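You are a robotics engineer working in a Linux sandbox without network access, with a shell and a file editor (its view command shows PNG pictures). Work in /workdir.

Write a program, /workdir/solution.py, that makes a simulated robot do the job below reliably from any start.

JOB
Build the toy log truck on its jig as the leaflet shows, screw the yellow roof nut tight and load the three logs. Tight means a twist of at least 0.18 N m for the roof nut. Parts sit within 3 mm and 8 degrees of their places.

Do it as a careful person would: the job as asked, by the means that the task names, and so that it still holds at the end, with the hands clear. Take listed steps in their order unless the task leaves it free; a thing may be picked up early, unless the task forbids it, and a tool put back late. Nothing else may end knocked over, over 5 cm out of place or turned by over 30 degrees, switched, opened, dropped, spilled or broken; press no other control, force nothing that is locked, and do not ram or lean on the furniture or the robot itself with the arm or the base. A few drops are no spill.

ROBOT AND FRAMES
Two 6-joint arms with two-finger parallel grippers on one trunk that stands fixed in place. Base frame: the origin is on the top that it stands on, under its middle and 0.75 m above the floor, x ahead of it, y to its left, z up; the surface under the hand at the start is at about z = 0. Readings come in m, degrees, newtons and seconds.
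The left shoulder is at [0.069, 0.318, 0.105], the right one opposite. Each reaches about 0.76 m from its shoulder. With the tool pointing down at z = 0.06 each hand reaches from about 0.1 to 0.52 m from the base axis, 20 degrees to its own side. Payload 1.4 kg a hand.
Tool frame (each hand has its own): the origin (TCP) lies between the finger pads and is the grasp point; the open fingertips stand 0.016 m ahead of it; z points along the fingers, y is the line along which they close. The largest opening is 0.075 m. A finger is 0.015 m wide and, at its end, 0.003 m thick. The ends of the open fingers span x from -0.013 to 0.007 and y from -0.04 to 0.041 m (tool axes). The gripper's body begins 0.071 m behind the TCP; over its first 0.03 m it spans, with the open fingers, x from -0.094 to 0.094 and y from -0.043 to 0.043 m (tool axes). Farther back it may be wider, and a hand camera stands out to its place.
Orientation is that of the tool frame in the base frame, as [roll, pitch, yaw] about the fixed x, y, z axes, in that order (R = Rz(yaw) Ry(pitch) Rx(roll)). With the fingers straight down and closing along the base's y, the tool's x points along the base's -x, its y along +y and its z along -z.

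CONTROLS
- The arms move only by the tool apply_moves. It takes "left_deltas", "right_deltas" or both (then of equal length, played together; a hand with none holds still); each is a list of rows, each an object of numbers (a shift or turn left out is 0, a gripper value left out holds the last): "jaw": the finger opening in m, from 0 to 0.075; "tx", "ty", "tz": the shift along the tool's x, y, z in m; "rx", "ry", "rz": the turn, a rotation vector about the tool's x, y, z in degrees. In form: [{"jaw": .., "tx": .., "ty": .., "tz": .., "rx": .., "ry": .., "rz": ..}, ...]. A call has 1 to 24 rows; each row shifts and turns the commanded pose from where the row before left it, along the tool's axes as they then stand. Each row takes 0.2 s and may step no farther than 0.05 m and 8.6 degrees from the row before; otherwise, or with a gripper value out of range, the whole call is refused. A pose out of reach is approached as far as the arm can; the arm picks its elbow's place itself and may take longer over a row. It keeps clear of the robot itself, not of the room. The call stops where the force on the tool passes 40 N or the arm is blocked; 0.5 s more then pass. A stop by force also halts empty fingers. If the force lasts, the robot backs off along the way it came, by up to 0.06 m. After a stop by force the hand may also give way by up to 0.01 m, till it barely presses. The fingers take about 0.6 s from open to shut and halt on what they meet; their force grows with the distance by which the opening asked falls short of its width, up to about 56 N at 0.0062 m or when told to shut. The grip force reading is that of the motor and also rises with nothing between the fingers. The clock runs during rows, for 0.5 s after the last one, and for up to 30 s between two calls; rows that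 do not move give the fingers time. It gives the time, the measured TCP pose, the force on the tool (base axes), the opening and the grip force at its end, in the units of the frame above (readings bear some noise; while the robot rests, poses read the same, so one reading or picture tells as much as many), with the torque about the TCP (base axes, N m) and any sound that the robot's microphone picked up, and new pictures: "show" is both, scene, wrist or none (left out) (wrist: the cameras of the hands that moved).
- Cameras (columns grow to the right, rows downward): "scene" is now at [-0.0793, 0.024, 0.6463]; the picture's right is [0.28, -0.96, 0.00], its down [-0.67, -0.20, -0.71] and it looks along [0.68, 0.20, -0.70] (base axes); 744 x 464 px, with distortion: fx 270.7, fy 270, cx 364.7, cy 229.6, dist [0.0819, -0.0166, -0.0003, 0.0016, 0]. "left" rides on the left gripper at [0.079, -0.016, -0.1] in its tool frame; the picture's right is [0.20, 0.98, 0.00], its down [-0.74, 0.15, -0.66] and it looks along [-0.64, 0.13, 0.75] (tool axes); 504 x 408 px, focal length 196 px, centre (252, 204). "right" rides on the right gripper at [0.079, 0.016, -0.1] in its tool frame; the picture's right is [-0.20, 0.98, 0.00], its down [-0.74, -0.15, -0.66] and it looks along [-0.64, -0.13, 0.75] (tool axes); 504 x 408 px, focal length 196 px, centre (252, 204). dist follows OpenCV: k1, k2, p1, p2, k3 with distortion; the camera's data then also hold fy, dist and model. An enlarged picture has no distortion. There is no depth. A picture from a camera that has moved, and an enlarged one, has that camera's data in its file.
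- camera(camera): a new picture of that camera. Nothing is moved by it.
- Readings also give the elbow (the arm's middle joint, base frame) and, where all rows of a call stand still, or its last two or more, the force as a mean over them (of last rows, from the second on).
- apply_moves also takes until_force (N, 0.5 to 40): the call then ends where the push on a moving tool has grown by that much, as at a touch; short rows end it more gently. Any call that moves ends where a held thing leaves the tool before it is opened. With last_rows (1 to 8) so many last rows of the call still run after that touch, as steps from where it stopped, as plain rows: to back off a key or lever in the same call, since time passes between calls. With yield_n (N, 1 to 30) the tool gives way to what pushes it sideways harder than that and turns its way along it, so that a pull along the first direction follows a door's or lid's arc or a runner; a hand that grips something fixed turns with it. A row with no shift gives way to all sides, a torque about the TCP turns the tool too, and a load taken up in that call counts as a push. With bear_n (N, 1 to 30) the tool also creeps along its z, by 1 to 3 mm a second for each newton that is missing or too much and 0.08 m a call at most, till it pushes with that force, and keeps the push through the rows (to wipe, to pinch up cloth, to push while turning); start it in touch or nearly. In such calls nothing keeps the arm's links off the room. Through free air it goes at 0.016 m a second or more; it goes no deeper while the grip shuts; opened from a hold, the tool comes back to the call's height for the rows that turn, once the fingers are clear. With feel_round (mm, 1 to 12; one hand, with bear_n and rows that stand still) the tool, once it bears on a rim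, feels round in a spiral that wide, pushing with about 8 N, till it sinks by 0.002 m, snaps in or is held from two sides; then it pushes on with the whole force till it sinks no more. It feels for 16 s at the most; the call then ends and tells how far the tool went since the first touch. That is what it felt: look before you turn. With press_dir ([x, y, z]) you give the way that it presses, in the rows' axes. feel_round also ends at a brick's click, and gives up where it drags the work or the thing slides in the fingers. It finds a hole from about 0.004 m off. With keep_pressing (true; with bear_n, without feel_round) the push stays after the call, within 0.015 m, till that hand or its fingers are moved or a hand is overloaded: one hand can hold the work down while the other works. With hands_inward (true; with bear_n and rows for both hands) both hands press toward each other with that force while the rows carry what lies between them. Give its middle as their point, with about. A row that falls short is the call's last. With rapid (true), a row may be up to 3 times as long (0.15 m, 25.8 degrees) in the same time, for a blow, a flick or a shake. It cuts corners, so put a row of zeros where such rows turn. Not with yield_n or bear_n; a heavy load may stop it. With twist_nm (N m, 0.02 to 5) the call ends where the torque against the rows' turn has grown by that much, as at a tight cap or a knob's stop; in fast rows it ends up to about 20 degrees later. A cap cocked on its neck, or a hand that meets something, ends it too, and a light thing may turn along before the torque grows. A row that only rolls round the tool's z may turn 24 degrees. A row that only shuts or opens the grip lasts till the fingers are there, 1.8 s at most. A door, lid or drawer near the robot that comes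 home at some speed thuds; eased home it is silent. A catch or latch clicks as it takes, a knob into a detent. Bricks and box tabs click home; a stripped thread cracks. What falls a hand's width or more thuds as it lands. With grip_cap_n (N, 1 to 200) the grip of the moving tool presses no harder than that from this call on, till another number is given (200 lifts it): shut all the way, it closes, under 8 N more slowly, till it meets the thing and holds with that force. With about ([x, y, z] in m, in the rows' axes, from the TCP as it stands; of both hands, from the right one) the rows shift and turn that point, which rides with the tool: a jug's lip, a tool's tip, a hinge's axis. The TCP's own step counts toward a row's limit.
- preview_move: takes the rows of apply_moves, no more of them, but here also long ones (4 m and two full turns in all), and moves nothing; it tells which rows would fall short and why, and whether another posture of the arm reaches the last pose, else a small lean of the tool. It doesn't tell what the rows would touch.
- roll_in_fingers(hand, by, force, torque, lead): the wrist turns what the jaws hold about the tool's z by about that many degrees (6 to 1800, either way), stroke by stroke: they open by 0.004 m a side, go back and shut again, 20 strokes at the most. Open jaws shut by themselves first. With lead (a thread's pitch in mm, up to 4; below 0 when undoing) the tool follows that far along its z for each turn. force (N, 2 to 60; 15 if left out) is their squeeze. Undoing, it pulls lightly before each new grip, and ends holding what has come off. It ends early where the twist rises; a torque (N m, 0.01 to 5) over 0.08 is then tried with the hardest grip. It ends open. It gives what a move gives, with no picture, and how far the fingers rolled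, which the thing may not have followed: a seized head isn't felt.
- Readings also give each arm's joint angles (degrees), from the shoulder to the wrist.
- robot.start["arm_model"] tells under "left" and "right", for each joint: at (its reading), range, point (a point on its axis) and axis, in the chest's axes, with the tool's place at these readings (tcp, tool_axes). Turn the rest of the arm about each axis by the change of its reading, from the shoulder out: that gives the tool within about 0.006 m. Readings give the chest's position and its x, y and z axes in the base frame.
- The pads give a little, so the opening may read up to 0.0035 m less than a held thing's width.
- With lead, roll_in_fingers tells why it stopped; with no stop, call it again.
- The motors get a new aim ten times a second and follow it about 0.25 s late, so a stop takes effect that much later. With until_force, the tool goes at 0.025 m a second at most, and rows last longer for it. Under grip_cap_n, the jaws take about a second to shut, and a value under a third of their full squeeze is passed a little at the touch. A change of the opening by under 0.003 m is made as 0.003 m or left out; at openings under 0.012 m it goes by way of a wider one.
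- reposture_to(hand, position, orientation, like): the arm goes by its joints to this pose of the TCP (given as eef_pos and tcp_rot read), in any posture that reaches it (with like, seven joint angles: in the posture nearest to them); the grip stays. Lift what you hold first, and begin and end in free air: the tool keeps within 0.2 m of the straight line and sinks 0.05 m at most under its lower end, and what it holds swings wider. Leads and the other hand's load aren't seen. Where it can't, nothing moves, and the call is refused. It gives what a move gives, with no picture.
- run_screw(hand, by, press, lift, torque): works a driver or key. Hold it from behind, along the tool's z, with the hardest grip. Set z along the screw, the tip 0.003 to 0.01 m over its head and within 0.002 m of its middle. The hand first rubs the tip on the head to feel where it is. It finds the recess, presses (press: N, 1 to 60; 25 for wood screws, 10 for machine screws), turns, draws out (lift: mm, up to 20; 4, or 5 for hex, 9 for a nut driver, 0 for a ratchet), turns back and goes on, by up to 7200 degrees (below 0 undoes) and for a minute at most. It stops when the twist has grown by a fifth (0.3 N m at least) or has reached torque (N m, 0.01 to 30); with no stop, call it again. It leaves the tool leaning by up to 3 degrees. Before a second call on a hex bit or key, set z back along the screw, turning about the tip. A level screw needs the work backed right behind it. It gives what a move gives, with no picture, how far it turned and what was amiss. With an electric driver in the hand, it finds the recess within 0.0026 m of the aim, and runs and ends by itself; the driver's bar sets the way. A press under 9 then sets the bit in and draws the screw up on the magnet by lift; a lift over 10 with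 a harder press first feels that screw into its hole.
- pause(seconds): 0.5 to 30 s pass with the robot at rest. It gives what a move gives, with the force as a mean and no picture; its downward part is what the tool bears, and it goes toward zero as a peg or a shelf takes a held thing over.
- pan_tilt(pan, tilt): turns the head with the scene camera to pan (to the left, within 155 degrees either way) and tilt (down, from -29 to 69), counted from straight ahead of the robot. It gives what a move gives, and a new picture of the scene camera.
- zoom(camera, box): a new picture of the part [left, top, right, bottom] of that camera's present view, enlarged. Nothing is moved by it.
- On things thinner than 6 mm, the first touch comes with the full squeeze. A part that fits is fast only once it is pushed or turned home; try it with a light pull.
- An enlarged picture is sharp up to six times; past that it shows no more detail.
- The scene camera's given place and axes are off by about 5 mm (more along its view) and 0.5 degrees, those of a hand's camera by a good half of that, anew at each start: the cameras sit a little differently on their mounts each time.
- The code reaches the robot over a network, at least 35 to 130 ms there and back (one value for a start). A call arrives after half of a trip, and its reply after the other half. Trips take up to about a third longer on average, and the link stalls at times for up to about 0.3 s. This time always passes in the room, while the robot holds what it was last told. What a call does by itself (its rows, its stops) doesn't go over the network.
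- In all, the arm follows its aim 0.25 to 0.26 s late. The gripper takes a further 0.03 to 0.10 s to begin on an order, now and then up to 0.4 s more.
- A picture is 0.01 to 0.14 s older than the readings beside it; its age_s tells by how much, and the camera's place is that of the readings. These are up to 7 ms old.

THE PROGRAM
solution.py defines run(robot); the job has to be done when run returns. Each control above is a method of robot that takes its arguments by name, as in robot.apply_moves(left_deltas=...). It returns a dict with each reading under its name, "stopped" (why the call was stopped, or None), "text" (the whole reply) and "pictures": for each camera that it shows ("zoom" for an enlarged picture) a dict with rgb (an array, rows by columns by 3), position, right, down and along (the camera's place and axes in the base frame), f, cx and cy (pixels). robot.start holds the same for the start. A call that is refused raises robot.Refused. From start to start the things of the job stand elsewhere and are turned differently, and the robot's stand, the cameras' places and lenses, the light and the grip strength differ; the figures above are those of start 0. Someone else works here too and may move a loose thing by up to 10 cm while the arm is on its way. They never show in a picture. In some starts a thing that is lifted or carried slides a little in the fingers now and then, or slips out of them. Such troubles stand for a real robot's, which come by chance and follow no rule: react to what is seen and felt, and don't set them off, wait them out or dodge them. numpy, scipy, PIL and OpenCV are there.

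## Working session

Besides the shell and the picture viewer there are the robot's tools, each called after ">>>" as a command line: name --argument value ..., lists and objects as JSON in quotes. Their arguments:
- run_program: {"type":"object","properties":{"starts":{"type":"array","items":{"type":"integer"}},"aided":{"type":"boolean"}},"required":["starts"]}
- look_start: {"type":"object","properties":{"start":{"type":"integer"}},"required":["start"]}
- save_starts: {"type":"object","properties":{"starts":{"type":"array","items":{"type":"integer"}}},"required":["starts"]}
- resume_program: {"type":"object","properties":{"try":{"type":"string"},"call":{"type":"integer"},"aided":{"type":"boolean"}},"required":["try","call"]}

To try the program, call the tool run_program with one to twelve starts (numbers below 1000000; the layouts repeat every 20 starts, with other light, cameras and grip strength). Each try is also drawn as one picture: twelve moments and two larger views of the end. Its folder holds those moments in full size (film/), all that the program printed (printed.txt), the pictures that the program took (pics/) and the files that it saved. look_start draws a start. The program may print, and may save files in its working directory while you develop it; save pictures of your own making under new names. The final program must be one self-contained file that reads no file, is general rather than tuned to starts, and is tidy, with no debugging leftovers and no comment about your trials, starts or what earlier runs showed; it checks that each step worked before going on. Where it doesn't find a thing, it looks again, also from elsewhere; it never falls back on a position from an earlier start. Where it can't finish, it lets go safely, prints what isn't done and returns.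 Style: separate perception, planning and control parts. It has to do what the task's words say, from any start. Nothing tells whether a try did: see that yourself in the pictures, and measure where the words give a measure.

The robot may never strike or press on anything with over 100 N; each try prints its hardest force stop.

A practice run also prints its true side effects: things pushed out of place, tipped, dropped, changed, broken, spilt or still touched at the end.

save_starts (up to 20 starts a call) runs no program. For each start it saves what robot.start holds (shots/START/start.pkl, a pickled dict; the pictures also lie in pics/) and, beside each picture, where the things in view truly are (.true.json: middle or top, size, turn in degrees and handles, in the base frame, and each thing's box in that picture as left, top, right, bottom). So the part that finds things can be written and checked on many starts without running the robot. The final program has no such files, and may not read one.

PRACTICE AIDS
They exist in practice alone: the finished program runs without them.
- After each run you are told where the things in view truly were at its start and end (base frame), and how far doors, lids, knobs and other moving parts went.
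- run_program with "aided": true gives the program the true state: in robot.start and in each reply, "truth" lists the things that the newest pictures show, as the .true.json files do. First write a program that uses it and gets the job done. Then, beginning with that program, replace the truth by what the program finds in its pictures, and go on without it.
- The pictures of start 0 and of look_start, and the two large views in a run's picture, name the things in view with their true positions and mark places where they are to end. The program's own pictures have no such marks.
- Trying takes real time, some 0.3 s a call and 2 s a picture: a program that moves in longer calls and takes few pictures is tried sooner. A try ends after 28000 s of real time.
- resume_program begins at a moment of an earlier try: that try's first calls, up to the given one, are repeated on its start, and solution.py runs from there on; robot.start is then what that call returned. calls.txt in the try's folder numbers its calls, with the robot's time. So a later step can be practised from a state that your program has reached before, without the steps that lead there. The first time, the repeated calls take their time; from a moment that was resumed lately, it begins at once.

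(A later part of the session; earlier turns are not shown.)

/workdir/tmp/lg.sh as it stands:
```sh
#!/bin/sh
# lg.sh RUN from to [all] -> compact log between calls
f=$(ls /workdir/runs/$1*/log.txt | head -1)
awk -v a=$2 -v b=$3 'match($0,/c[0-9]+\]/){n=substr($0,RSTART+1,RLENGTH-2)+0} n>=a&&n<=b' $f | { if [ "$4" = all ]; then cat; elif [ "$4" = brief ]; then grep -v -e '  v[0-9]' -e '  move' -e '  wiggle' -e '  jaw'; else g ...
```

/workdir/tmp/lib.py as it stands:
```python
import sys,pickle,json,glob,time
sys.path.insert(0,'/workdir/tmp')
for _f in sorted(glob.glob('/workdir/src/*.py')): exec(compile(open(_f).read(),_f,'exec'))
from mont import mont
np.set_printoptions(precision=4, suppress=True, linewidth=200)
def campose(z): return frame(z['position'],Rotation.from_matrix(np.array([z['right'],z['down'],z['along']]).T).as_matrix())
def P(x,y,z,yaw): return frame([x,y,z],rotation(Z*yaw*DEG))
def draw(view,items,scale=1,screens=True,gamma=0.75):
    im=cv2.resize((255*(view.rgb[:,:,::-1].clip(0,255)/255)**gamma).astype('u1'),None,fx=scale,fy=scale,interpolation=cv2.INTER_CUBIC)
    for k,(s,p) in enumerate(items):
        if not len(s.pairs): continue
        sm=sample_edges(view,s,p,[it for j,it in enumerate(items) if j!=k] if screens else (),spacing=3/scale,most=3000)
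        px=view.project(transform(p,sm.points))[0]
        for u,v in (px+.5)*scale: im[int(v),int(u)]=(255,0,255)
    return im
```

>>> run_program --starts '[0,2,3,4,5,6,7,8,9,10]'

```text
start 0: the program ran to its end; ended at 1128 s after 1067 calls; force stops 0; side effects: none; picture: runs/021_start0/film.png
truly, at the start (base frame, m): wheel set middle [0.262, 0.529, 0.035], turned -90.0 degrees; wheel set middle [0.262, 0.614, 0.035], turned -90.0 degrees; wheel set middle [0.262, 0.699, 0.035], turned -90.0 degrees; truck deck middle [0.377, 0.631, 0.019], turned -90.0 degrees; truck cab middle [0.482, 0.623, 0.043], turned 61.0 degrees; truck hood middle [0.449, 0.395, 0.025], turned 136.0 degrees; cab roof middle [0.472, 0.732, 0.019], turned -90.0 degrees; exhaust stack middle [0.44, 0.154, 0.033], turned -134.0 degrees; load stake middle [0.247, 0.08, 0.039], turned -90.0 degrees; load stake middle [0.297, 0.08, 0.039], turned -90.0 degrees; load stake middle [0.347, 0.08, 0.039], turned -90.0 degrees; load stake middle [0.397, 0.08, 0.039], turned -90.0 degrees; toy log middle [0.267, -0.032, 0.02], turned -148.0 degrees; toy log middle [0.337, -0.032, 0.02], turned -148.0 degrees; toy log middle [0.407, -0.032, 0.02], turned -147.0 degrees; roof nut middle [0.234, 0.382, 0.022], turned -67.0 degrees
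truly, at the end (base frame, m): wheel set middle [0.346, 0.425, 0.036], turned -92.0 degrees; wheel set middle [0.344, 0.365, 0.036], turned -92.0 degrees; wheel set middle [0.34, 0.24, 0.036], turned 88.0 degrees; truck deck middle [0.343, 0.331, 0.051], turned -92.0 degrees; truck cab middle [0.342, 0.289, 0.091], turned -3.0 degrees; truck hood middle [0.34, 0.232, 0.073], turned -93.0 degrees; cab roof middle [0.342, 0.289, 0.118], turned 177.0 degrees; exhaust stack middle [0.341, 0.24, 0.097], turned 164.0 degrees; load stake middle [0.367, 0.351, 0.074], turned 0.0 degrees; load stake middle [0.32, 0.352, 0.074], turned -58.0 degrees; load stake middle [0.37, 0.435, 0.074], turned -25.0 degrees; load stake middle [0.323, 0.437, 0.074], turned -36.0 degrees; toy log middle [0.335, 0.393, 0.068], turned -2.0 degrees; toy log middle [0.345, 0.392, 0.083], turned 178.0 degrees; roof nut middle [0.342, 0.29, 0.137], turned -141.0 degrees; truck chassis middle [0.343, 0.332, 0.08], turned -92.0 degrees
c631 exhaust stack: the exhaust stack slid in the fingers
c636 exhaust stack: the exhaust stack slid in the fingers
The truck is built, its roof nut is tight and the logs are loaded.
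cpu 183s wall 1886s calls 1067 pics 570

start 2: the program ran to its end; ended at 722 s after 609 calls; force stops 0; side effects: none; picture: runs/021_start2/film.png
truly, at the start (base frame, m): wheel set middle [0.262, 0.529, 0.035], turned -90.0 degrees; wheel set middle [0.262, 0.614, 0.035], turned -90.0 degrees; wheel set middle [0.262, 0.699, 0.035], turned -90.0 degrees; truck deck middle [0.377, 0.631, 0.019], turned -90.0 degrees; truck cab middle [0.472, 0.54, 0.043], turned -90.0 degrees; truck hood middle [0.426, 0.449, 0.025], turned 170.0 degrees; cab roof middle [0.472, 0.655, 0.019], turned 75.0 degrees; exhaust stack middle [0.437, 0.137, 0.033], turned -175.0 degrees; load stake middle [0.247, 0.08, 0.039], turned -90.0 degrees; load stake middle [0.297, 0.08, 0.039], turned -90.0 degrees; load stake middle [0.347, 0.08, 0.039], turned -90.0 degrees; load stake middle [0.397, 0.08, 0.039], turned -90.0 degrees; toy log middle [0.267, -0.032, 0.02], turned -153.0 degrees; toy log middle [0.337, -0.032, 0.02], turned -153.0 degrees; toy log middle [0.407, -0.032, 0.02], turned -151.0 degrees; roof nut middle [0.164, 0.11, 0.016], turned -157.0 degrees
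truly, at the end (base frame, m): wheel set middle [0.342, 0.365, 0.036], turned -90.0 degrees; wheel set middle [0.343, 0.24, 0.036], turned 90.0 degrees; truck deck middle [0.341, 0.331, 0.051], turned -90.0 degrees; truck cab middle [0.341, 0.289, 0.091], turned -91.0 degrees; truck hood middle [0.342, 0.232, 0.073], turned -90.0 degrees; cab roof middle [0.341, 0.289, 0.119], turned -1.0 degrees; exhaust stack middle [0.437, 0.137, 0.033], turned -175.0 degrees; load stake middle [0.297, 0.08, 0.039], turned -90.0 degrees; load stake middle [0.347, 0.08, 0.039], turned -90.0 degrees; load stake middle [0.397, 0.08, 0.039], turned -90.0 degrees; toy log middle [0.267, -0.032, 0.02], turned 178.0 degrees; toy log middle [0.337, -0.032, 0.02], turned 176.0 degrees; toy log middle [0.407, -0.032, 0.02], turned 5.0 degrees; roof nut middle [0.164, 0.11, 0.016], turned -157.0 degrees; truck chassis middle [0.342, 0.332, 0.08], turned -90.0 degrees; log truck jig board middle [0.352, 0.33, 0.019], turned -90.0 degrees
c372 roof nut: the roof nut is no longer where it was
c393 roof nut: the roof nut is no longer where it was
c414 roof nut: the roof nut is no longer where it was
c437 roof nut: the roof nut is no longer where it was
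c458 roof nut: the roof nut is no longer where it was
c475 roof nut: the roof nut is no longer where it was
c498 roof nut: the roof nut is no longer where it was
c515 roof nut: the roof nut is no longer where it was
c539 roof nut: the roof nut is no longer where it was
c560 roof nut: the roof nut is no longer where it was
c583 roof nut: the roof nut is no longer where it was
c606 roof nut: the roof nut is no longer where it was
Stopped: the roof nut could not be put in its place
Not done: roof nut, exhaust stack, stake 1, stake 2, stake 3, stake 4, log 1, log 2, log 3.
cpu 159s wall 1030s calls 609 pics 328

start 3: the program ran to its end; ended at 715 s after 701 calls; force stops 0; side effects: none; picture: runs/021_start3/film.png
truly, at the start (base frame, m): wheel set middle [0.262, 0.529, 0.035], turned -90.0 degrees; wheel set middle [0.262, 0.614, 0.035], turned -90.0 degrees; wheel set middle [0.262, 0.699, 0.035], turned -90.0 degrees; truck deck middle [0.377, 0.631, 0.019], turned -90.0 degrees; truck cab middle [0.422, 0.456, 0.043], turned -102.0 degrees; truck hood middle [0.476, 0.378, 0.025], turned 12.0 degrees; cab roof middle [0.472, 0.732, 0.019], turned -90.0 degrees; exhaust stack middle [0.458, 0.208, 0.033], turned -110.0 degrees; load stake middle [0.247, 0.08, 0.039], turned -90.0 degrees; load stake middle [0.297, 0.08, 0.039], turned -90.0 degrees; load stake middle [0.347, 0.08, 0.039], turned -90.0 degrees; load stake middle [0.397, 0.08, 0.039], turned -90.0 degrees; toy log middle [0.267, -0.032, 0.02], turned -150.0 degrees; toy log middle [0.337, -0.032, 0.02], turned -149.0 degrees; toy log middle [0.407, -0.032, 0.02], turned -147.0 degrees; roof nut middle [0.163, 0.07, 0.016], turned -40.0 degrees
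truly, at the end (base frame, m): wheel set middle [0.342, 0.425, 0.036], turned -90.0 degrees; wheel set middle [0.342, 0.365, 0.036], turned -90.0 degrees; wheel set middle [0.342, 0.24, 0.036], turned 90.0 degrees; truck deck middle [0.341, 0.331, 0.051], turned -90.0 degrees; truck cab middle [0.341, 0.29, 0.091], turned -90.0 degrees; truck hood middle [0.342, 0.232, 0.073], turned -90.0 degrees; cab roof middle [0.341, 0.289, 0.119], turned 180.0 degrees; exhaust stack middle [0.458, 0.208, 0.033], turned -110.0 degrees; load stake middle [0.247, 0.08, 0.039], turned -90.0 degrees; load stake middle [0.297, 0.08, 0.039], turned -90.0 degrees; load stake middle [0.347, 0.08, 0.039], turned -90.0 degrees; load stake middle [0.397, 0.08, 0.039], turned -90.0 degrees; toy log middle [0.267, -0.032, 0.02], turned 176.0 degrees; toy log middle [0.337, -0.032, 0.02], turned 111.0 degrees; toy log middle [0.407, -0.032, 0.02], turned 2.0 degrees; roof nut middle [0.163, 0.07, 0.016], turned -41.0 degrees
c216 deck: the deck does not go in
c268 deck: the deck does not go in
c317 deck: the deck does not go in
c367 deck: the deck slid in the fingers
c537 roof: the roof is no longer where it was
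c595 roof nut: the roof nut is no longer where it was
c616 roof nut: the arm was stopped (out of reach)
c627 roof nut: the arm was stopped (out of reach)
c636 roof nut: the arm was stopped (out of reach)
c644 roof nut: the arm was stopped (out of reach)
c652 roof nut: the arm was stopped (out of reach)
c660 roof nut: the arm was stopped (out of reach)
c668 roof nut: the arm was stopped (out of reach)
c675 roof nut: the arm was stopped (out of reach)
c682 roof nut: the arm was stopped (out of reach)
c689 roof nut: the arm was stopped (out of reach)
c698 roof nut: the arm was stopped (out of reach)
Stopped: the roof nut could not be put in its place
Not done: roof nut, exhaust stack, stake 1, stake 2, stake 3, stake 4, log 1, log 2, log 3.
cpu 150s wall 1122s calls 701 pics 363

start 4: the program ran to its end; ended at 1046 s after 984 calls; force stops 0; side effects: none; picture: runs/021_start4/film.png
truly, at the start (base frame, m): wheel set middle [0.262, 0.529, 0.035], turned -90.0 degrees; wheel set middle [0.262, 0.614, 0.035], turned -90.0 degrees; wheel set middle [0.262, 0.699, 0.035], turned -90.0 degrees; truck deck middle [0.377, 0.631, 0.019], turned -90.0 degrees; truck cab middle [0.423, 0.441, 0.043], turned -114.0 degrees; truck hood middle [0.472, 0.631, 0.025], turned -90.0 degrees; cab roof middle [0.486, 0.716, 0.019], turned 95.0 degrees; exhaust stack middle [0.453, -0.052, 0.033], turned 109.0 degrees; load stake middle [0.247, 0.08, 0.039], turned -90.0 degrees; load stake middle [0.297, 0.08, 0.039], turned -90.0 degrees; load stake middle [0.347, 0.08, 0.039], turned -90.0 degrees; load stake middle [0.397, 0.08, 0.039], turned -90.0 degrees; toy log middle [0.267, -0.032, 0.02], turned -152.0 degrees; toy log middle [0.337, -0.032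, 0.02], turned -151.0 degrees; toy log middle [0.407, -0.032, 0.02], turned -150.0 degrees; roof nut middle [0.236, 0.3, 0.022], turned 167.0 degrees
truly, at the end (base frame, m): wheel set middle [0.347, 0.425, 0.036], turned -92.0 degrees; wheel set middle [0.344, 0.365, 0.036], turned -92.0 degrees; wheel set middle [0.339, 0.24, 0.036], turned 88.0 degrees; truck deck middle [0.344, 0.331, 0.051], turned -92.0 degrees; truck cab middle [0.341, 0.291, 0.091], turned -92.0 degrees; truck hood middle [0.34, 0.233, 0.073], turned -92.0 degrees; cab roof middle [0.341, 0.291, 0.118], turned 88.0 degrees; exhaust stack middle [0.34, 0.24, 0.097], turned 146.0 degrees; load stake middle [0.368, 0.351, 0.074], turned -44.0 degrees; load stake middle [0.321, 0.353, 0.074], turned -54.0 degrees; load stake middle [0.372, 0.435, 0.074], turned -23.0 degrees; load stake middle [0.325, 0.437, 0.074], turned -31.0 degrees; toy log middle [0.336, 0.394, 0.068], turned -3.0 degrees; toy log middle [0.346, 0.394, 0.083], turned 177.0 degrees; roof nut middle [0.342, 0.29, 0.137], turned 68.0 degrees; truck chassis middle [0.343, 0.332, 0.08], turned -92.0 degrees
The truck is built, its roof nut is tight and the logs are loaded.
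cpu 173s wall 1690s calls 984 pics 510

start 5: the program ran to its end; ended at 239 s after 226 calls; force stops 0; side effects: none; picture: runs/021_start5/film.png
truly, at the start (base frame, m): wheel set middle [0.262, 0.529, 0.035], turned -90.0 degrees; wheel set middle [0.262, 0.614, 0.035], turned -90.0 degrees; wheel set middle [0.262, 0.699, 0.035], turned -90.0 degrees; truck deck middle [0.377, 0.631, 0.019], turned -90.0 degrees; truck cab middle [0.493, 0.369, 0.043], turned 12.0 degrees; truck hood middle [0.491, 0.614, 0.025], turned 81.0 degrees; cab roof middle [0.472, 0.732, 0.019], turned -90.0 degrees; exhaust stack middle [0.514, 0.281, 0.033], turned 117.0 degrees; load stake middle [0.247, 0.08, 0.039], turned -90.0 degrees; load stake middle [0.297, 0.08, 0.039], turned -90.0 degrees; load stake middle [0.347, 0.08, 0.039], turned -90.0 degrees; load stake middle [0.397, 0.08, 0.039], turned -90.0 degrees; toy log middle [0.267, -0.032, 0.02], turned -157.0 degrees; toy log middle [0.337, -0.032, 0.02], turned -157.0 degrees; toy log middle [0.407, -0.032, 0.02], turned -156.0 degrees; roof nut middle [0.279, 0.451, 0.022], turned 78.0 degrees
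truly, at the end (base frame, m): wheel set middle [0.343, 0.425, 0.036], turned -90.0 degrees; wheel set middle [0.343, 0.365, 0.036], turned -90.0 degrees; wheel set middle [0.342, 0.24, 0.036], turned 90.0 degrees; truck deck middle [0.342, 0.331, 0.051], turned -90.0 degrees; truck cab middle [0.493, 0.369, 0.043], turned 12.0 degrees; truck hood middle [0.491, 0.614, 0.025], turned 81.0 degrees; cab roof middle [0.472, 0.732, 0.019], turned -90.0 degrees; exhaust stack middle [0.514, 0.281, 0.033], turned 117.0 degrees; load stake middle [0.247, 0.08, 0.039], turned -90.0 degrees; load stake middle [0.297, 0.08, 0.039], turned -90.0 degrees; load stake middle [0.347, 0.08, 0.039], turned -90.0 degrees; load stake middle [0.397, 0.08, 0.039], turned -90.0 degrees; toy log middle [0.267, -0.032, 0.02], turned 178.0 degrees; toy log middle [0.337, -0.032, 0.02], turned 177.0 degrees; toy log middle [0.407, -0.032, 0.02], turned 7.0 degrees; roof nut middle [0.279, 0.451, 0.022], turned 78.0 degrees
e 453, in sample_edges
    places = np.arange(spacing / 2, ends[-1], spacing)
ValueError: arange: cannot compute length

cpu 68s wall 482s calls 226 pics 127

start 6: the program ran to its end; ended at 915 s after 828 calls; force stops 0; side effects: none; picture: runs/021_start6/film.png
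truly, at the start (base frame, m): wheel set middle [0.262, 0.529, 0.035], turned -90.0 degrees; wheel set middle [0.262, 0.614, 0.035], turned -90.0 degrees; wheel set middle [0.262, 0.699, 0.035], turned -90.0 degrees; truck deck middle [0.377, 0.631, 0.019], turned -90.0 degrees; truck cab middle [0.46, 0.345, 0.043], turned -111.0 degrees; truck hood middle [0.472, 0.631, 0.025], turned -90.0 degrees; cab roof middle [0.472, 0.732, 0.019], turned -90.0 degrees; exhaust stack middle [0.448, -0.049, 0.033], turned 25.0 degrees; load stake middle [0.247, 0.08, 0.039], turned -90.0 degrees; load stake middle [0.297, 0.08, 0.039], turned -90.0 degrees; load stake middle [0.347, 0.08, 0.039], turned -90.0 degrees; load stake middle [0.397, 0.08, 0.039], turned -90.0 degrees; toy log middle [0.267, -0.032, 0.02], turned -160.0 degrees; toy log middle [0.337, -0.032, 0.02], turned -160.0 degrees; toy log middle [0.407, -0.032, 0.02], turned -159.0 degrees; roof nut middle [0.19, -0.028, 0.022], turned 110.0 degrees
truly, at the end (base frame, m): wheel set middle [0.345, 0.425, 0.036], turned -92.0 degrees; wheel set middle [0.343, 0.365, 0.036], turned -92.0 degrees; wheel set middle [0.341, 0.24, 0.036], turned 88.0 degrees; truck deck middle [0.343, 0.331, 0.051], turned -92.0 degrees; truck cab middle [0.342, 0.29, 0.091], turned -92.0 degrees; truck hood middle [0.339, 0.232, 0.073], turned -92.0 degrees; cab roof middle [0.342, 0.29, 0.118], turned 178.0 degrees; exhaust stack middle [0.448, -0.049, 0.033], turned 25.0 degrees; load stake middle [0.247, 0.08, 0.039], turned -90.0 degrees; load stake middle [0.297, 0.08, 0.039], turned -90.0 degrees; load stake middle [0.347, 0.08, 0.039], turned -90.0 degrees; load stake middle [0.397, 0.08, 0.039], turned -90.0 degrees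; toy log middle [0.267, -0.032, 0.02], turned 180.0 degrees; toy log middle [0.337, -0.032, 0.02], turned 180.0 degrees; toy log middle [0.407, -0.032, 0.02], turned 0.0 degrees; roof nut middle [0.342, 0.29, 0.137], turned 132.0 degrees
c225 deck: the deck does not go in
c278 deck: the deck does not go in
c330 deck: the deck does not go in
c441 deck: the deck does not go in
c608 roof: the fingers met something on their way to the roof
  r = _umath_linalg.det(a, signature=signature)
lgerror_svd_nonconvergence
    raise LinAlgError("SVD did not converge")
numpy.linalg.LinAlgError: SVD did not converge

cpu 146s wall 1556s calls 828 pics 442

start 7: the program ran to its end; ended at 655 s after 658 calls; force stops 0; side effects: none; picture: runs/021_start7/film.png
truly, at the start (base frame, m): wheel set middle [0.262, 0.529, 0.035], turned -90.0 degrees; wheel set middle [0.262, 0.614, 0.035], turned -90.0 degrees; wheel set middle [0.262, 0.699, 0.035], turned -90.0 degrees; truck deck middle [0.377, 0.631, 0.019], turned -90.0 degrees; truck cab middle [0.449, 0.315, 0.043], turned -159.0 degrees; truck hood middle [0.456, 0.652, 0.025], turned -22.0 degrees; cab roof middle [0.492, 0.75, 0.019], turned 10.0 degrees; exhaust stack middle [0.444, -0.023, 0.033], turned -21.0 degrees; load stake middle [0.247, 0.08, 0.039], turned -90.0 degrees; load stake middle [0.297, 0.08, 0.039], turned -90.0 degrees; load stake middle [0.347, 0.08, 0.039], turned -90.0 degrees; load stake middle [0.397, 0.08, 0.039], turned -90.0 degrees; toy log middle [0.267, -0.032, 0.02], turned -153.0 degrees; toy log middle [0.337, -0.032, 0.02], turned -153.0 degrees; toy log middle [0.407, -0.032, 0.02], turned -151.0 degrees; roof nut middle [0.156, 0.166, 0.014], turned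 -99.0 degrees
truly, at the end (base frame, m): wheel set middle [0.343, 0.424, 0.036], turned -90.0 degrees; wheel set middle [0.344, 0.364, 0.036], turned -90.0 degrees; truck deck middle [0.343, 0.331, 0.051], turned -90.0 degrees; truck cab middle [0.343, 0.289, 0.091], turned 180.0 degrees; truck hood middle [0.343, 0.232, 0.073], turned -90.0 degrees; cab roof middle [0.343, 0.29, 0.119], turned 0.0 degrees; exhaust stack middle [0.444, -0.023, 0.033], turned -21.0 degrees; load stake middle [0.247, 0.08, 0.039], turned -90.0 degrees; load stake middle [0.297, 0.08, 0.039], turned -90.0 degrees; load stake middle [0.347, 0.08, 0.039], turned -90.0 degrees; load stake middle [0.397, 0.08, 0.039], turned -90.0 degrees; toy log middle [0.267, -0.032, 0.02], turned 177.0 degrees; toy log middle [0.337, -0.032, 0.02], turned 176.0 degrees; toy log middle [0.407, -0.032, 0.02], turned 57.0 degrees; roof nut middle [0.156, 0.166, 0.014], turned -99.0 degrees; truck chassis middle [0.342, 0.332, 0.08], turned -90.0 degrees
c389 roof: the roof slid in the fingers
c422 roof nut: the roof nut is no longer where it was
c443 roof nut: the roof nut is no longer where it was
c465 roof nut: the roof nut is no longer where it was
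c486 roof nut: the roof nut is no longer where it was
c507 roof nut: the roof nut is no longer where it was
c528 roof nut: the roof nut is no longer where it was
c549 roof nut: the roof nut is no longer where it was
c570 roof nut: the roof nut is no longer where it was
c591 roof nut: the roof nut is no longer where it was
c613 roof nut: the roof nut is no longer where it was
c634 roof nut: the roof nut is no longer where it was
c655 roof nut: the roof nut is no longer where it was
Stopped: the roof nut could not be put in its place
Not done: roof nut, exhaust stack, stake 1, stake 2, stake 3, stake 4, log 1, log 2, log 3.
cpu 162s wall 1006s calls 658 pics 370

start 8: the program ran to its end; ended at 373 s after 194 calls; force stops 0; side effects: none; picture: runs/021_start8/film.png
truly, at the start (base frame, m): wheel set middle [0.262, 0.529, 0.035], turned -90.0 degrees; wheel set middle [0.262, 0.614, 0.035], turned -90.0 degrees; wheel set middle [0.262, 0.699, 0.035], turned -90.0 degrees; truck deck middle [0.381, 0.714, 0.019], turned 97.0 degrees; truck cab middle [0.427, 0.503, 0.043], turned 157.0 degrees; truck hood middle [0.472, 0.631, 0.025], turned -90.0 degrees; cab roof middle [0.472, 0.732, 0.019], turned -90.0 degrees; exhaust stack middle [0.485, 0.053, 0.033], turned 94.0 degrees; load stake middle [0.247, 0.08, 0.039], turned -90.0 degrees; load stake middle [0.297, 0.08, 0.039], turned -90.0 degrees; load stake middle [0.347, 0.08, 0.039], turned -90.0 degrees; load stake middle [0.397, 0.08, 0.039], turned -90.0 degrees; toy log middle [0.267, -0.032, 0.02], turned -146.0 degrees; toy log middle [0.337, -0.032, 0.02], turned -146.0 degrees; toy log middle [0.407, -0.032, 0.02], turned -144.0 degrees; truck chassis middle [0.342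, 0.332, 0.08], turned -90.0 degrees
truly, at the end (base frame, m): wheel set middle [0.34, 0.425, 0.036], turned -90.0 degrees; truck deck middle [0.381, 0.714, 0.019], turned 97.0 degrees; truck cab middle [0.427, 0.503, 0.043], turned 157.0 degrees; truck hood middle [0.472, 0.631, 0.025], turned -90.0 degrees; cab roof middle [0.472, 0.732, 0.019], turned -90.0 degrees; exhaust stack middle [0.485, 0.053, 0.033], turned 94.0 degrees; load stake middle [0.247, 0.08, 0.039], turned -90.0 degrees; load stake middle [0.297, 0.08, 0.039], turned -90.0 degrees; load stake middle [0.347, 0.08, 0.039], turned -90.0 degrees; load stake middle [0.397, 0.08, 0.039], turned -90.0 degrees; toy log middle [0.267, -0.032, 0.02], turned -167.0 degrees; toy log middle [0.337, -0.032, 0.02], turned -162.0 degrees; toy log middle [0.407, -0.032, 0.02], turned -79.0 degrees; roof nut middle [0.217, 0.367, 0.022], turned -109.0 degrees
c56 rear wheel set: the wheel set slid in the fingers
c129 middle wheel set: no way is found to bring the middle wheel set from where it is to its place
c135 middle wheel set: no way is found to bring the middle wheel set from where it is to its place
c141 middle wheel set: no way is found to bring the middle wheel set from where it is to its place
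c147 middle wheel set: no way is found to bring the middle wheel set from where it is to its place
c153 middle wheel set: no way is found to bring the middle wheel set from where it is to its place
c159 middle wheel set: no way is found to bring the middle wheel set from where it is to its place
c165 middle wheel set: no way is found to bring the middle wheel set from where it is to its place
c171 middle wheel set: no way is found to bring the middle wheel set from where it is to its place
c177 middle wheel set: no way is found to bring the middle wheel set from where it is to its place
c182 middle wheel set: no way is found to bring the middle wheel set from where it is to its place
c187 middle wheel set: no way is found to bring the middle wheel set from where it is to its place
c192 middle wheel set: no way is found to bring the middle wheel set from where it is to its place
Stopped: the middle wheel set could not be put in its place
Not done: middle wheel set, front wheel set, deck, hood, cab, roof, roof nut, exhaust stack, stake 1, stake 2, stake 3, stake 4, log 1, log 2, log 3.
cpu 259s wall 764s calls 194 pics 117

start 9: the program ran to its end; ended at 678 s after 603 calls; force stops 2, the hardest at 40 N; side effects: none; picture: runs/021_start9/film.png
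truly, at the start (base frame, m): wheel set middle [0.262, 0.529, 0.035], turned -90.0 degrees; wheel set middle [0.262, 0.614, 0.035], turned -90.0 degrees; wheel set middle [0.262, 0.699, 0.035], turned -90.0 degrees; truck deck middle [0.377, 0.631, 0.019], turned -90.0 degrees; truck cab middle [0.451, 0.337, 0.043], turned 78.0 degrees; truck hood middle [0.472, 0.631, 0.025], turned -90.0 degrees; cab roof middle [0.475, 0.748, 0.019], turned -172.0 degrees; exhaust stack middle [0.468, 0.273, 0.033], turned -108.0 degrees; load stake middle [0.247, 0.08, 0.039], turned -90.0 degrees; load stake middle [0.297, 0.08, 0.039], turned -90.0 degrees; load stake middle [0.347, 0.08, 0.039], turned -90.0 degrees; load stake middle [0.397, 0.08, 0.039], turned -90.0 degrees; toy log middle [0.267, -0.032, 0.02], turned -158.0 degrees; toy log middle [0.337, -0.032, 0.02], turned -158.0 degrees; toy log middle [0.407, -0.032, 0.02], turned -157.0 degrees; roof nut middle [0.222, 0.026, 0.022], turned 23.0 degrees
truly, at the end (base frame, m): wheel set middle [0.203, 0.522, 0.029], turned -73.0 degrees; wheel set middle [0.335, 0.425, 0.036], turned -87.0 degrees; wheel set middle [0.337, 0.365, 0.036], turned -88.0 degrees; truck deck middle [0.377, 0.631, 0.019], turned -90.0 degrees; truck cab middle [0.451, 0.337, 0.043], turned 78.0 degrees; truck hood middle [0.472, 0.631, 0.025], turned -90.0 degrees; cab roof middle [0.475, 0.748, 0.019], turned -172.0 degrees; exhaust stack middle [0.468, 0.273, 0.033], turned -108.0 degrees; load stake middle [0.247, 0.08, 0.039], turned -90.0 degrees; load stake middle [0.297, 0.08, 0.039], turned -90.0 degrees; load stake middle [0.347, 0.08, 0.039], turned -90.0 degrees; load stake middle [0.397, 0.08, 0.039], turned -90.0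 degrees; toy log middle [0.267, -0.032, 0.02], turned -178.0 degrees; toy log middle [0.337, -0.032, 0.02], turned -172.0 degrees; toy log middle [0.407, -0.032, 0.02], turned -2.0 degrees; roof nut middle [0.222, 0.026, 0.022], turned 23.0 degrees
c105 rear wheel set: the wheel set slid in the fingers
c130 rear wheel set: the arm was stopped (stopped in row 13 (left hand): the force on the tool passed its limit at 40 N (the readings are from after the stop); the commanded pose is now the measured one)
c134 rear wheel set: the wheel set slid in the fingers
c163 rear wheel set: the wheel set slid in the fingers
c329 front wheel set: no loose wheel set is to be seen
c354 front wheel set: no loose wheel set is to be seen
c379 front wheel set: no loose wheel set is to be seen
c404 front wheel set: no loose wheel set is to be seen
c429 front wheel set: no loose wheel set is to be seen
c454 front wheel set: no loose wheel set is to be seen
c479 front wheel set: no loose wheel set is to be seen
c504 front wheel set: no loose wheel set is to be seen
c529 front wheel set: no loose wheel set is to be seen
c553 front wheel set: no loose wheel set is to be seen
c577 front wheel set: no loose wheel set is to be seen
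c601 front wheel set: no loose wheel set is to be seen
Stopped: the front wheel set could not be put in its place
Not done: front wheel set, deck, hood, cab, roof, roof nut, exhaust stack, stake 1, stake 2, stake 3, stake 4, log 1, log 2, log 3.
cpu 284s wall 1198s calls 603 pics 398

start 10: the program ran to its end; ended at 202 s after 71 calls; force stops 0; side effects: none; picture: runs/021_start10/film.png
truly, at the start (base frame, m): wheel set middle [0.262, 0.529, 0.035], turned -90.0 degrees; wheel set middle [0.262, 0.614, 0.035], turned -90.0 degrees; wheel set middle [0.262, 0.699, 0.035], turned -90.0 degrees; truck deck middle [0.377, 0.631, 0.019], turned -90.0 degrees; truck cab middle [0.492, 0.503, 0.043], turned -108.0 degrees; truck hood middle [0.472, 0.631, 0.025], turned -90.0 degrees; cab roof middle [0.472, 0.732, 0.019], turned -90.0 degrees; exhaust stack middle [0.501, 0.308, 0.033], turned -134.0 degrees; load stake middle [0.247, 0.08, 0.039], turned -90.0 degrees; load stake middle [0.297, 0.08, 0.039], turned -90.0 degrees; load stake middle [0.347, 0.08, 0.039], turned -90.0 degrees; load stake middle [0.397, 0.08, 0.039], turned -90.0 degrees; toy log middle [0.267, -0.032, 0.02], turned -157.0 degrees; toy log middle [0.337, -0.032, 0.02], turned -157.0 degrees; toy log middle [0.407, -0.032, 0.02], turned -156.0 degrees; roof nut middle [0.24, 0.317, 0.022], turned -40.0 degrees
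truly, at the end (base frame, m): wheel set middle [0.262, 0.529, 0.035], turned -90.0 degrees; wheel set middle [0.262, 0.614, 0.035], turned -90.0 degrees; wheel set middle [0.262, 0.699, 0.035], turned -90.0 degrees; truck deck middle [0.377, 0.631, 0.019], turned -90.0 degrees; truck cab middle [0.492, 0.503, 0.043], turned -108.0 degrees; truck hood middle [0.472, 0.631, 0.025], turned -90.0 degrees; cab roof middle [0.472, 0.732, 0.019], turned -90.0 degrees; exhaust stack middle [0.501, 0.308, 0.033], turned -134.0 degrees; load stake middle [0.247, 0.08, 0.039], turned -90.0 degrees; load stake middle [0.297, 0.08, 0.039], turned -90.0 degrees; load stake middle [0.347, 0.08, 0.039], turned -90.0 degrees; load stake middle [0.397, 0.08, 0.039], turned -90.0 degrees; toy log middle [0.267, -0.032, 0.02], turned -157.0 degrees; toy log middle [0.337, -0.032, 0.02], turned -157.0 degrees; toy log middle [0.407, -0.032, 0.02], turned -156.0 degrees; roof nut middle [0.24, 0.317, 0.022], turned -40.0 degrees
c35 rear wheel set: no way is found to bring the rear wheel set from where it is to its place
c40 rear wheel set: no way is found to bring the rear wheel set from where it is to its place
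c45 rear wheel set: no way is found to bring the rear wheel set from where it is to its place
c50 rear wheel set: no way is found to bring the rear wheel set from where it is to its place
c55 rear wheel set: no way is found to bring the rear wheel set from where it is to its place
c60 rear wheel set: no way is found to bring the rear wheel set from where it is to its place
c65 rear wheel set: no way is found to bring the rear wheel set from where it is to its place
c70 rear wheel set: no way is found to bring the rear wheel set from where it is to its place
  r = _umath_linalg.det(a, signature=signature)
lgerror_svd_nonconvergence
    raise LinAlgError("SVD did not converge")
numpy.linalg.LinAlgError: SVD did not converge

cpu 168s wall 484s calls 71 pics 54
```

```bash
cd /workdir
for s in 5 6 10; do echo "--- $s"; grep -v '^ *\^\|^ *~' runs/021_start$s/log.txt | tail -32 | grep -v '^    [a-zA-Z]' | cut -c1-230 | sed -E 's/File "[^"]*", //' | tail -18; done
```

```text
--- 5
  line 2187, in complete
  line 2300, in g
  line 2300, in g
  line 2155, in install
  line 2300, in g
  line 1905, in take
  line 2300, in g
  line 1891, in watch_loose
  line 1330, in look
  line 2260, in study
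  line 1342, in study
  line 2254, in sight
  line 1310, in sight
  line 565, in align
  line 453, in sample_edges
ValueError: arange: cannot compute length

--- 6
  line 2187, in complete
  line 2300, in g
  line 2300, in g
  line 2155, in install
  line 2300, in g
  line 1904, in take
  line 2300, in g
  line 1836, in travel
  line 2300, in g
  line 1772, in follow
  line 90, in difference
  line 43, in rotation_vector
  line 1159, in scipy.spatial.transform._rotation.Rotation.from_matrix
  line 1862, in svd
  line 172, in _raise_linalgerror_svd_nonconvergence
numpy.linalg.LinAlgError: SVD did not converge

--- 10
Traceback (most recent call last):
numpy.linalg.LinAlgError: SVD did not converge
```

```bash
cd /workdir; W=110 tmp/lg.sh 021_start10 0 36 brief; cat tmp/state.py
```

```text
c5] found mat [354. 326. 6.] [0. 0. 1.]
c7] found leaflet [651. 527. 131.] [ 0. -0. 1.]
c11] found chassis [349. 330. 80.] [0. 0. 1.]
c11] found jig [349. 330. 24.] [0. 0. 1.]
c11] found stake rack [355. 79. 17.] [-0. -0. 1.]
c11] found cab [499. 502. 44.] [0. 0. 1.]
c11] found deck [383. 629. 20.] [-0. 0. 1.]
c11] found wheel set [269. 529. 35.] [-1. 0.04 0. ]
c11] found hood [479. 630. 26.] [ 0. -0. 1.]
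c11] found roof [478. 731. 19.] [ 0. -0. 1.]
c11] found roof nut [247. 315. 22.] [-0. 0. 1.]
c11] found exhaust stack [508. 307. 33.] [ 0. -0. 1.]
c11] found stake [304. 78. 39.] [-0. 0. 1.]
c11] found stake [254. 78. 39.] [0. 0. 1.]
c11] found stake [354. 78. 39.] [-0. 0. 1.]
c11] found stake [403. 78. 39.] [-0. 0. 1.]
c11] found log [344. -34. 20.] [-0. 1. -0.]
c11] found log [413. -33. 20.] [ 0. 1. -0.]
c11] found log [274. -33. 20.] [ 0.02 1. -0. ]
c18] found wheel set [265. 614. 35.] [1. 0. 0.]
c18] found wheel set [265. 699. 35.] [1. 0. 0.]
c31] mat [358.9 322.4 5.5] yaw 0.5 z-axis [0. 0. 1.]
c31] leaflet [651.4 526.8 131. ] yaw 2.7 z-axis [ 0. -0. 1.]
c31] chassis [349.7 324.6 79.5] yaw -89.5 z-axis [ 0. -0. 1.]
c31] jig [349.5 324.7 23.5] yaw -89.5 z-axis [ 0. -0. 1.]
c31] stake rack [357.7 72.8 17. ] yaw 0.5 z-axis [-0. -0. 1.]
c31] cab [497.9 497. 44. ] yaw 72.3 z-axis [0. 0. 1.]
c31] deck [381.4 623.7 20. ] yaw -89.6 z-axis [-0. 0. 1.]
c31] wheel set [267.7 521. 35. ] yaw 174.2 z-axis [-1. -0.01 0. ]
c31] hood [476.5 624.1 26.1] yaw -89.0 z-axis [0. 0. 1.]
c31] roof [475.5 725.4 19.3] yaw 0.9 z-axis [-0. -0. 1.]
c31] roof nut [247.2 308.6 22. ] yaw -0.5 z-axis [-0. 0. 1.]
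c31] exhaust stack [508.9 302.3 33. ] yaw -4.6 z-axis [-0. -0. 1.]
c31] stake [306.8 72.3 38.8] yaw -1.9 z-axis [-0. 0. 1.]
c31] stake [256.3 71.7 39. ] yaw -1.3 z-axis [0. 0. 1.]
c31] stake [355.2 72.4 39.2] yaw 1.4 z-axis [0. 0. 1.]
c31] stake [405.7 72.8 39. ] yaw -0.1 z-axis [-0. -0. 1.]
c31] log [347.1 -39.7 20. ] yaw -99.8 z-axis [-0.01 1. -0. ]
c31] log [416.6 -39. 20. ] yaw -90.7 z-axis [-0. 1. -0.]
c31] log [276.7 -39.9 19.9] yaw -79.4 z-axis [ 0. 1. -0.]
c31] wheel set [266.8 605.7 35. ] yaw 22.3 z-axis [1. 0.01 0. ]
c31] wheel set [266.1 690.8 35. ] yaw 175.6 z-axis [ 1. 0.01 -0. ]
c31] ===== rear wheel set cpu 37 wall 189
c31] forget stake rack [358. 73. 17.] 1
c31] forget deck [381. 624. 20.] 1
c31] forget wheel set [267. 606. 35.] 1
c31] forget log [417. -39. 20.] 1
c35] found stake rack [364. 73. 6.] [-0. 0. 1.]
c35] found wheel set [104. 331. 24.] [-0.23 0.97 0. ]
c35] found log [416. -39. 20.] [-0. 1. -0.]
c35] MISHAP in transfer no way is found to bring the rear wheel set from where it is to its place
c35] RECOVER True
c36] ===== rear wheel set cpu 65 wall 268
# offline: load a frozen state.  b = state('014_start4', call)
exec(open('/workdir/tmp/lib.py').read())
import os
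_cwd=os.getcwd(); os.chdir('/workdir/tmp'); exec(open('/workdir/tmp/hook.py').read()); os.chdir(_cwd)
def say(*a): pass
_st=pickle.load(open('/workdir/shots/0/start.pkl','rb')); START0=base64.b64encode(zlib.compress(pickle.dumps(_st)))
class Fake: start=_st
STEPS=leaflet_steps()
def state(run,call): return thaw(open(glob.glob(f'/workdir/runs/{run}*/state_{call}.bin')[0],'rb').read(),Fake(),STEPS)
def seat_named(n): return next(s for s in STEPS if s.name.startswith(n))
```

```bash
cd /workdir; W=230 tmp/lg.sh 021_start10 0 36 all | grep -e ' v[0-9]' -e move; python tmp/show.py 021_start10 3 0.9 3 7 11 12 13 16
```

```text
c1] move 51 (146,618,207) face 75 lean 20 miss [-0.6,0.5,3.0,0.3,-0.1,0.3] F [0.4,-0.5,0.3] 
c6] v2 scene f376 mat 0.71/220 d6.1,0.3
c11] v4 scene f607 mat 0.84/285 d0.6,0.1
c11] v5 scene f680 mat 0.79/325 d0.4,0.1
c11] v6 scene f818 mat 0.78/219 d0.4,0.1
c11] v7 scene f956 mat 0.66/118 d0.2,0.0
c12] v8 left f196 deck 0.92/193 d53.5,7.0; roof 0.79/74 d1.2,0.2; hood 0.73/115 d0.5,0.1; mat 0.56/35 d0.5,0.1
c14] move 66 (333,33,212) face -45 lean 20 miss [-3.9,-1.8,-2.4,0.2,0.2,-0.4] F [-5.8,5.2,-5.4] 
c18] v9 scene f607 log 0.65/81 d0.2,0.0; log 0.68/76 d0.2,0.0; log 0.63/72 d0.2,0.0; chass 0.66/133 d0.1,0.0; wheel 0.65/48 d0.1,0.2
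c18] v10 scene f680 log 0.66/91 d0.1,0.0; log 0.70/85 d0,0.0; log 0.60/81 d0.2,0.0; chass 0.66/137 d0,0.0; wheel 0.59/148 d0.9,1.7
c18] v11 scene f818 chass 0.62/133 d0.1,0.0; wheel 0.64/176 d0.2,0.3; deck 0.87/140 d0.2,0.1
c18] v12 scene f962 chass 0.69/30 d0.1,0.0; wheel 0.62/209 d0.1,0.1; deck 0.86/166 d0.1,0.0
c19] v13 left f196 log 0.48/72 d27.0,2.3; log 0.45/56 d6.4,0.6; log 0.00/47 d0,0.0; stake 0.12/20 d0.1,0.1; stake 0.12/79 d2.0,0.2; stake 0.01/18 d0.1,0.0; stake 0.20/19 d3.6,0.1; mat 0.15/56 d4.0,0.4
c20] move 33 (400,328,211) face 5 lean 21 miss [-0.9,1.2,-0.9,-0.3,0.6,0.2] F [-0.2,-0.1,-1.3] 
c24] v14 scene f607 log 0.64/81 d0.1,0.0; log 0.67/76 d0.1,0.0; chass 0.66/337 d0.1,0.0; roof 0.92/21 d0.1,1.0
c24] v15 scene f680 log 0.63/91 d0,0.0; log 0.67/85 d0,0.0; chass 0.67/335 d0,0.0; wheel 0.64/44 d0.1,0.1
c24] v16 scene f818 chass 0.68/338 d0.1,0.0; wheel 0.74/52 d0.1,0.1; wheel 0.68/92 d0.1,0.1; roof 0.91/28 d0.1,0.1
c24] v17 scene f962 chass 0.68/344 d0.1,0.0; wheel 0.75/63 d0,0.0; wheel 0.68/109 d0.1,0.1; roof 0.91/33 d0,0.1
c25] v18 left f196 chass 0.11/337 d7.4,0.7; wheel 0.04/31 d0.6,0.1; deck 0.11/131 d2.1,0.3; cab 0.35/121 d8.3,1.0; exhau 0.35/29 d12.5,1.5; hood 0.31/87 d23.8,2.5; roof 0.40/60 d28.3,2.5
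c26] move 16 (313,301,186) face 1 lean 10 miss [-2.6,-1.0,-1.1,0,0.2,-0.5] F [1.8,1.0,1.5] 
c27] v19 left f196 wheel 0.25/138 d23.1,2.6; roof 0.01/30 d0,0.0; stake 0.47/21 d2.4,2.5; wheel 0.05/64 d1.4,0.1; stake 0.59/25 d8.4,0.8; cab 0.27/48 d17.1,1.5; log 0.03/14 d0,0.0; stake 0.04/22 d0.3,0.0; exhau 0.04/22 d0.1,0.0
c35] v22 scene f607 log 0.64/81 d0,0.0; log 0.65/76 d0,0.0; roof 0.87/21 d0,0.1; stake 0.73/23 d0.1,0.5
c35] v23 scene f680 log 0.64/90 d0,0.0; log 0.66/85 d0,0.0; roof 0.89/23 d0,0.0
c35] v24 scene f818 roof 0.88/28 d0,0.1; stake 0.68/31 d0,0.6
c35] v25 scene f962 roof 0.90/33 d0,0.2
c36] move 4 (308,300,230) face 0 lean 13 miss [-0.9,1.2,-1.4,0.2,0.6,0.1] F [-1.1,1.0,-1.6] 
```

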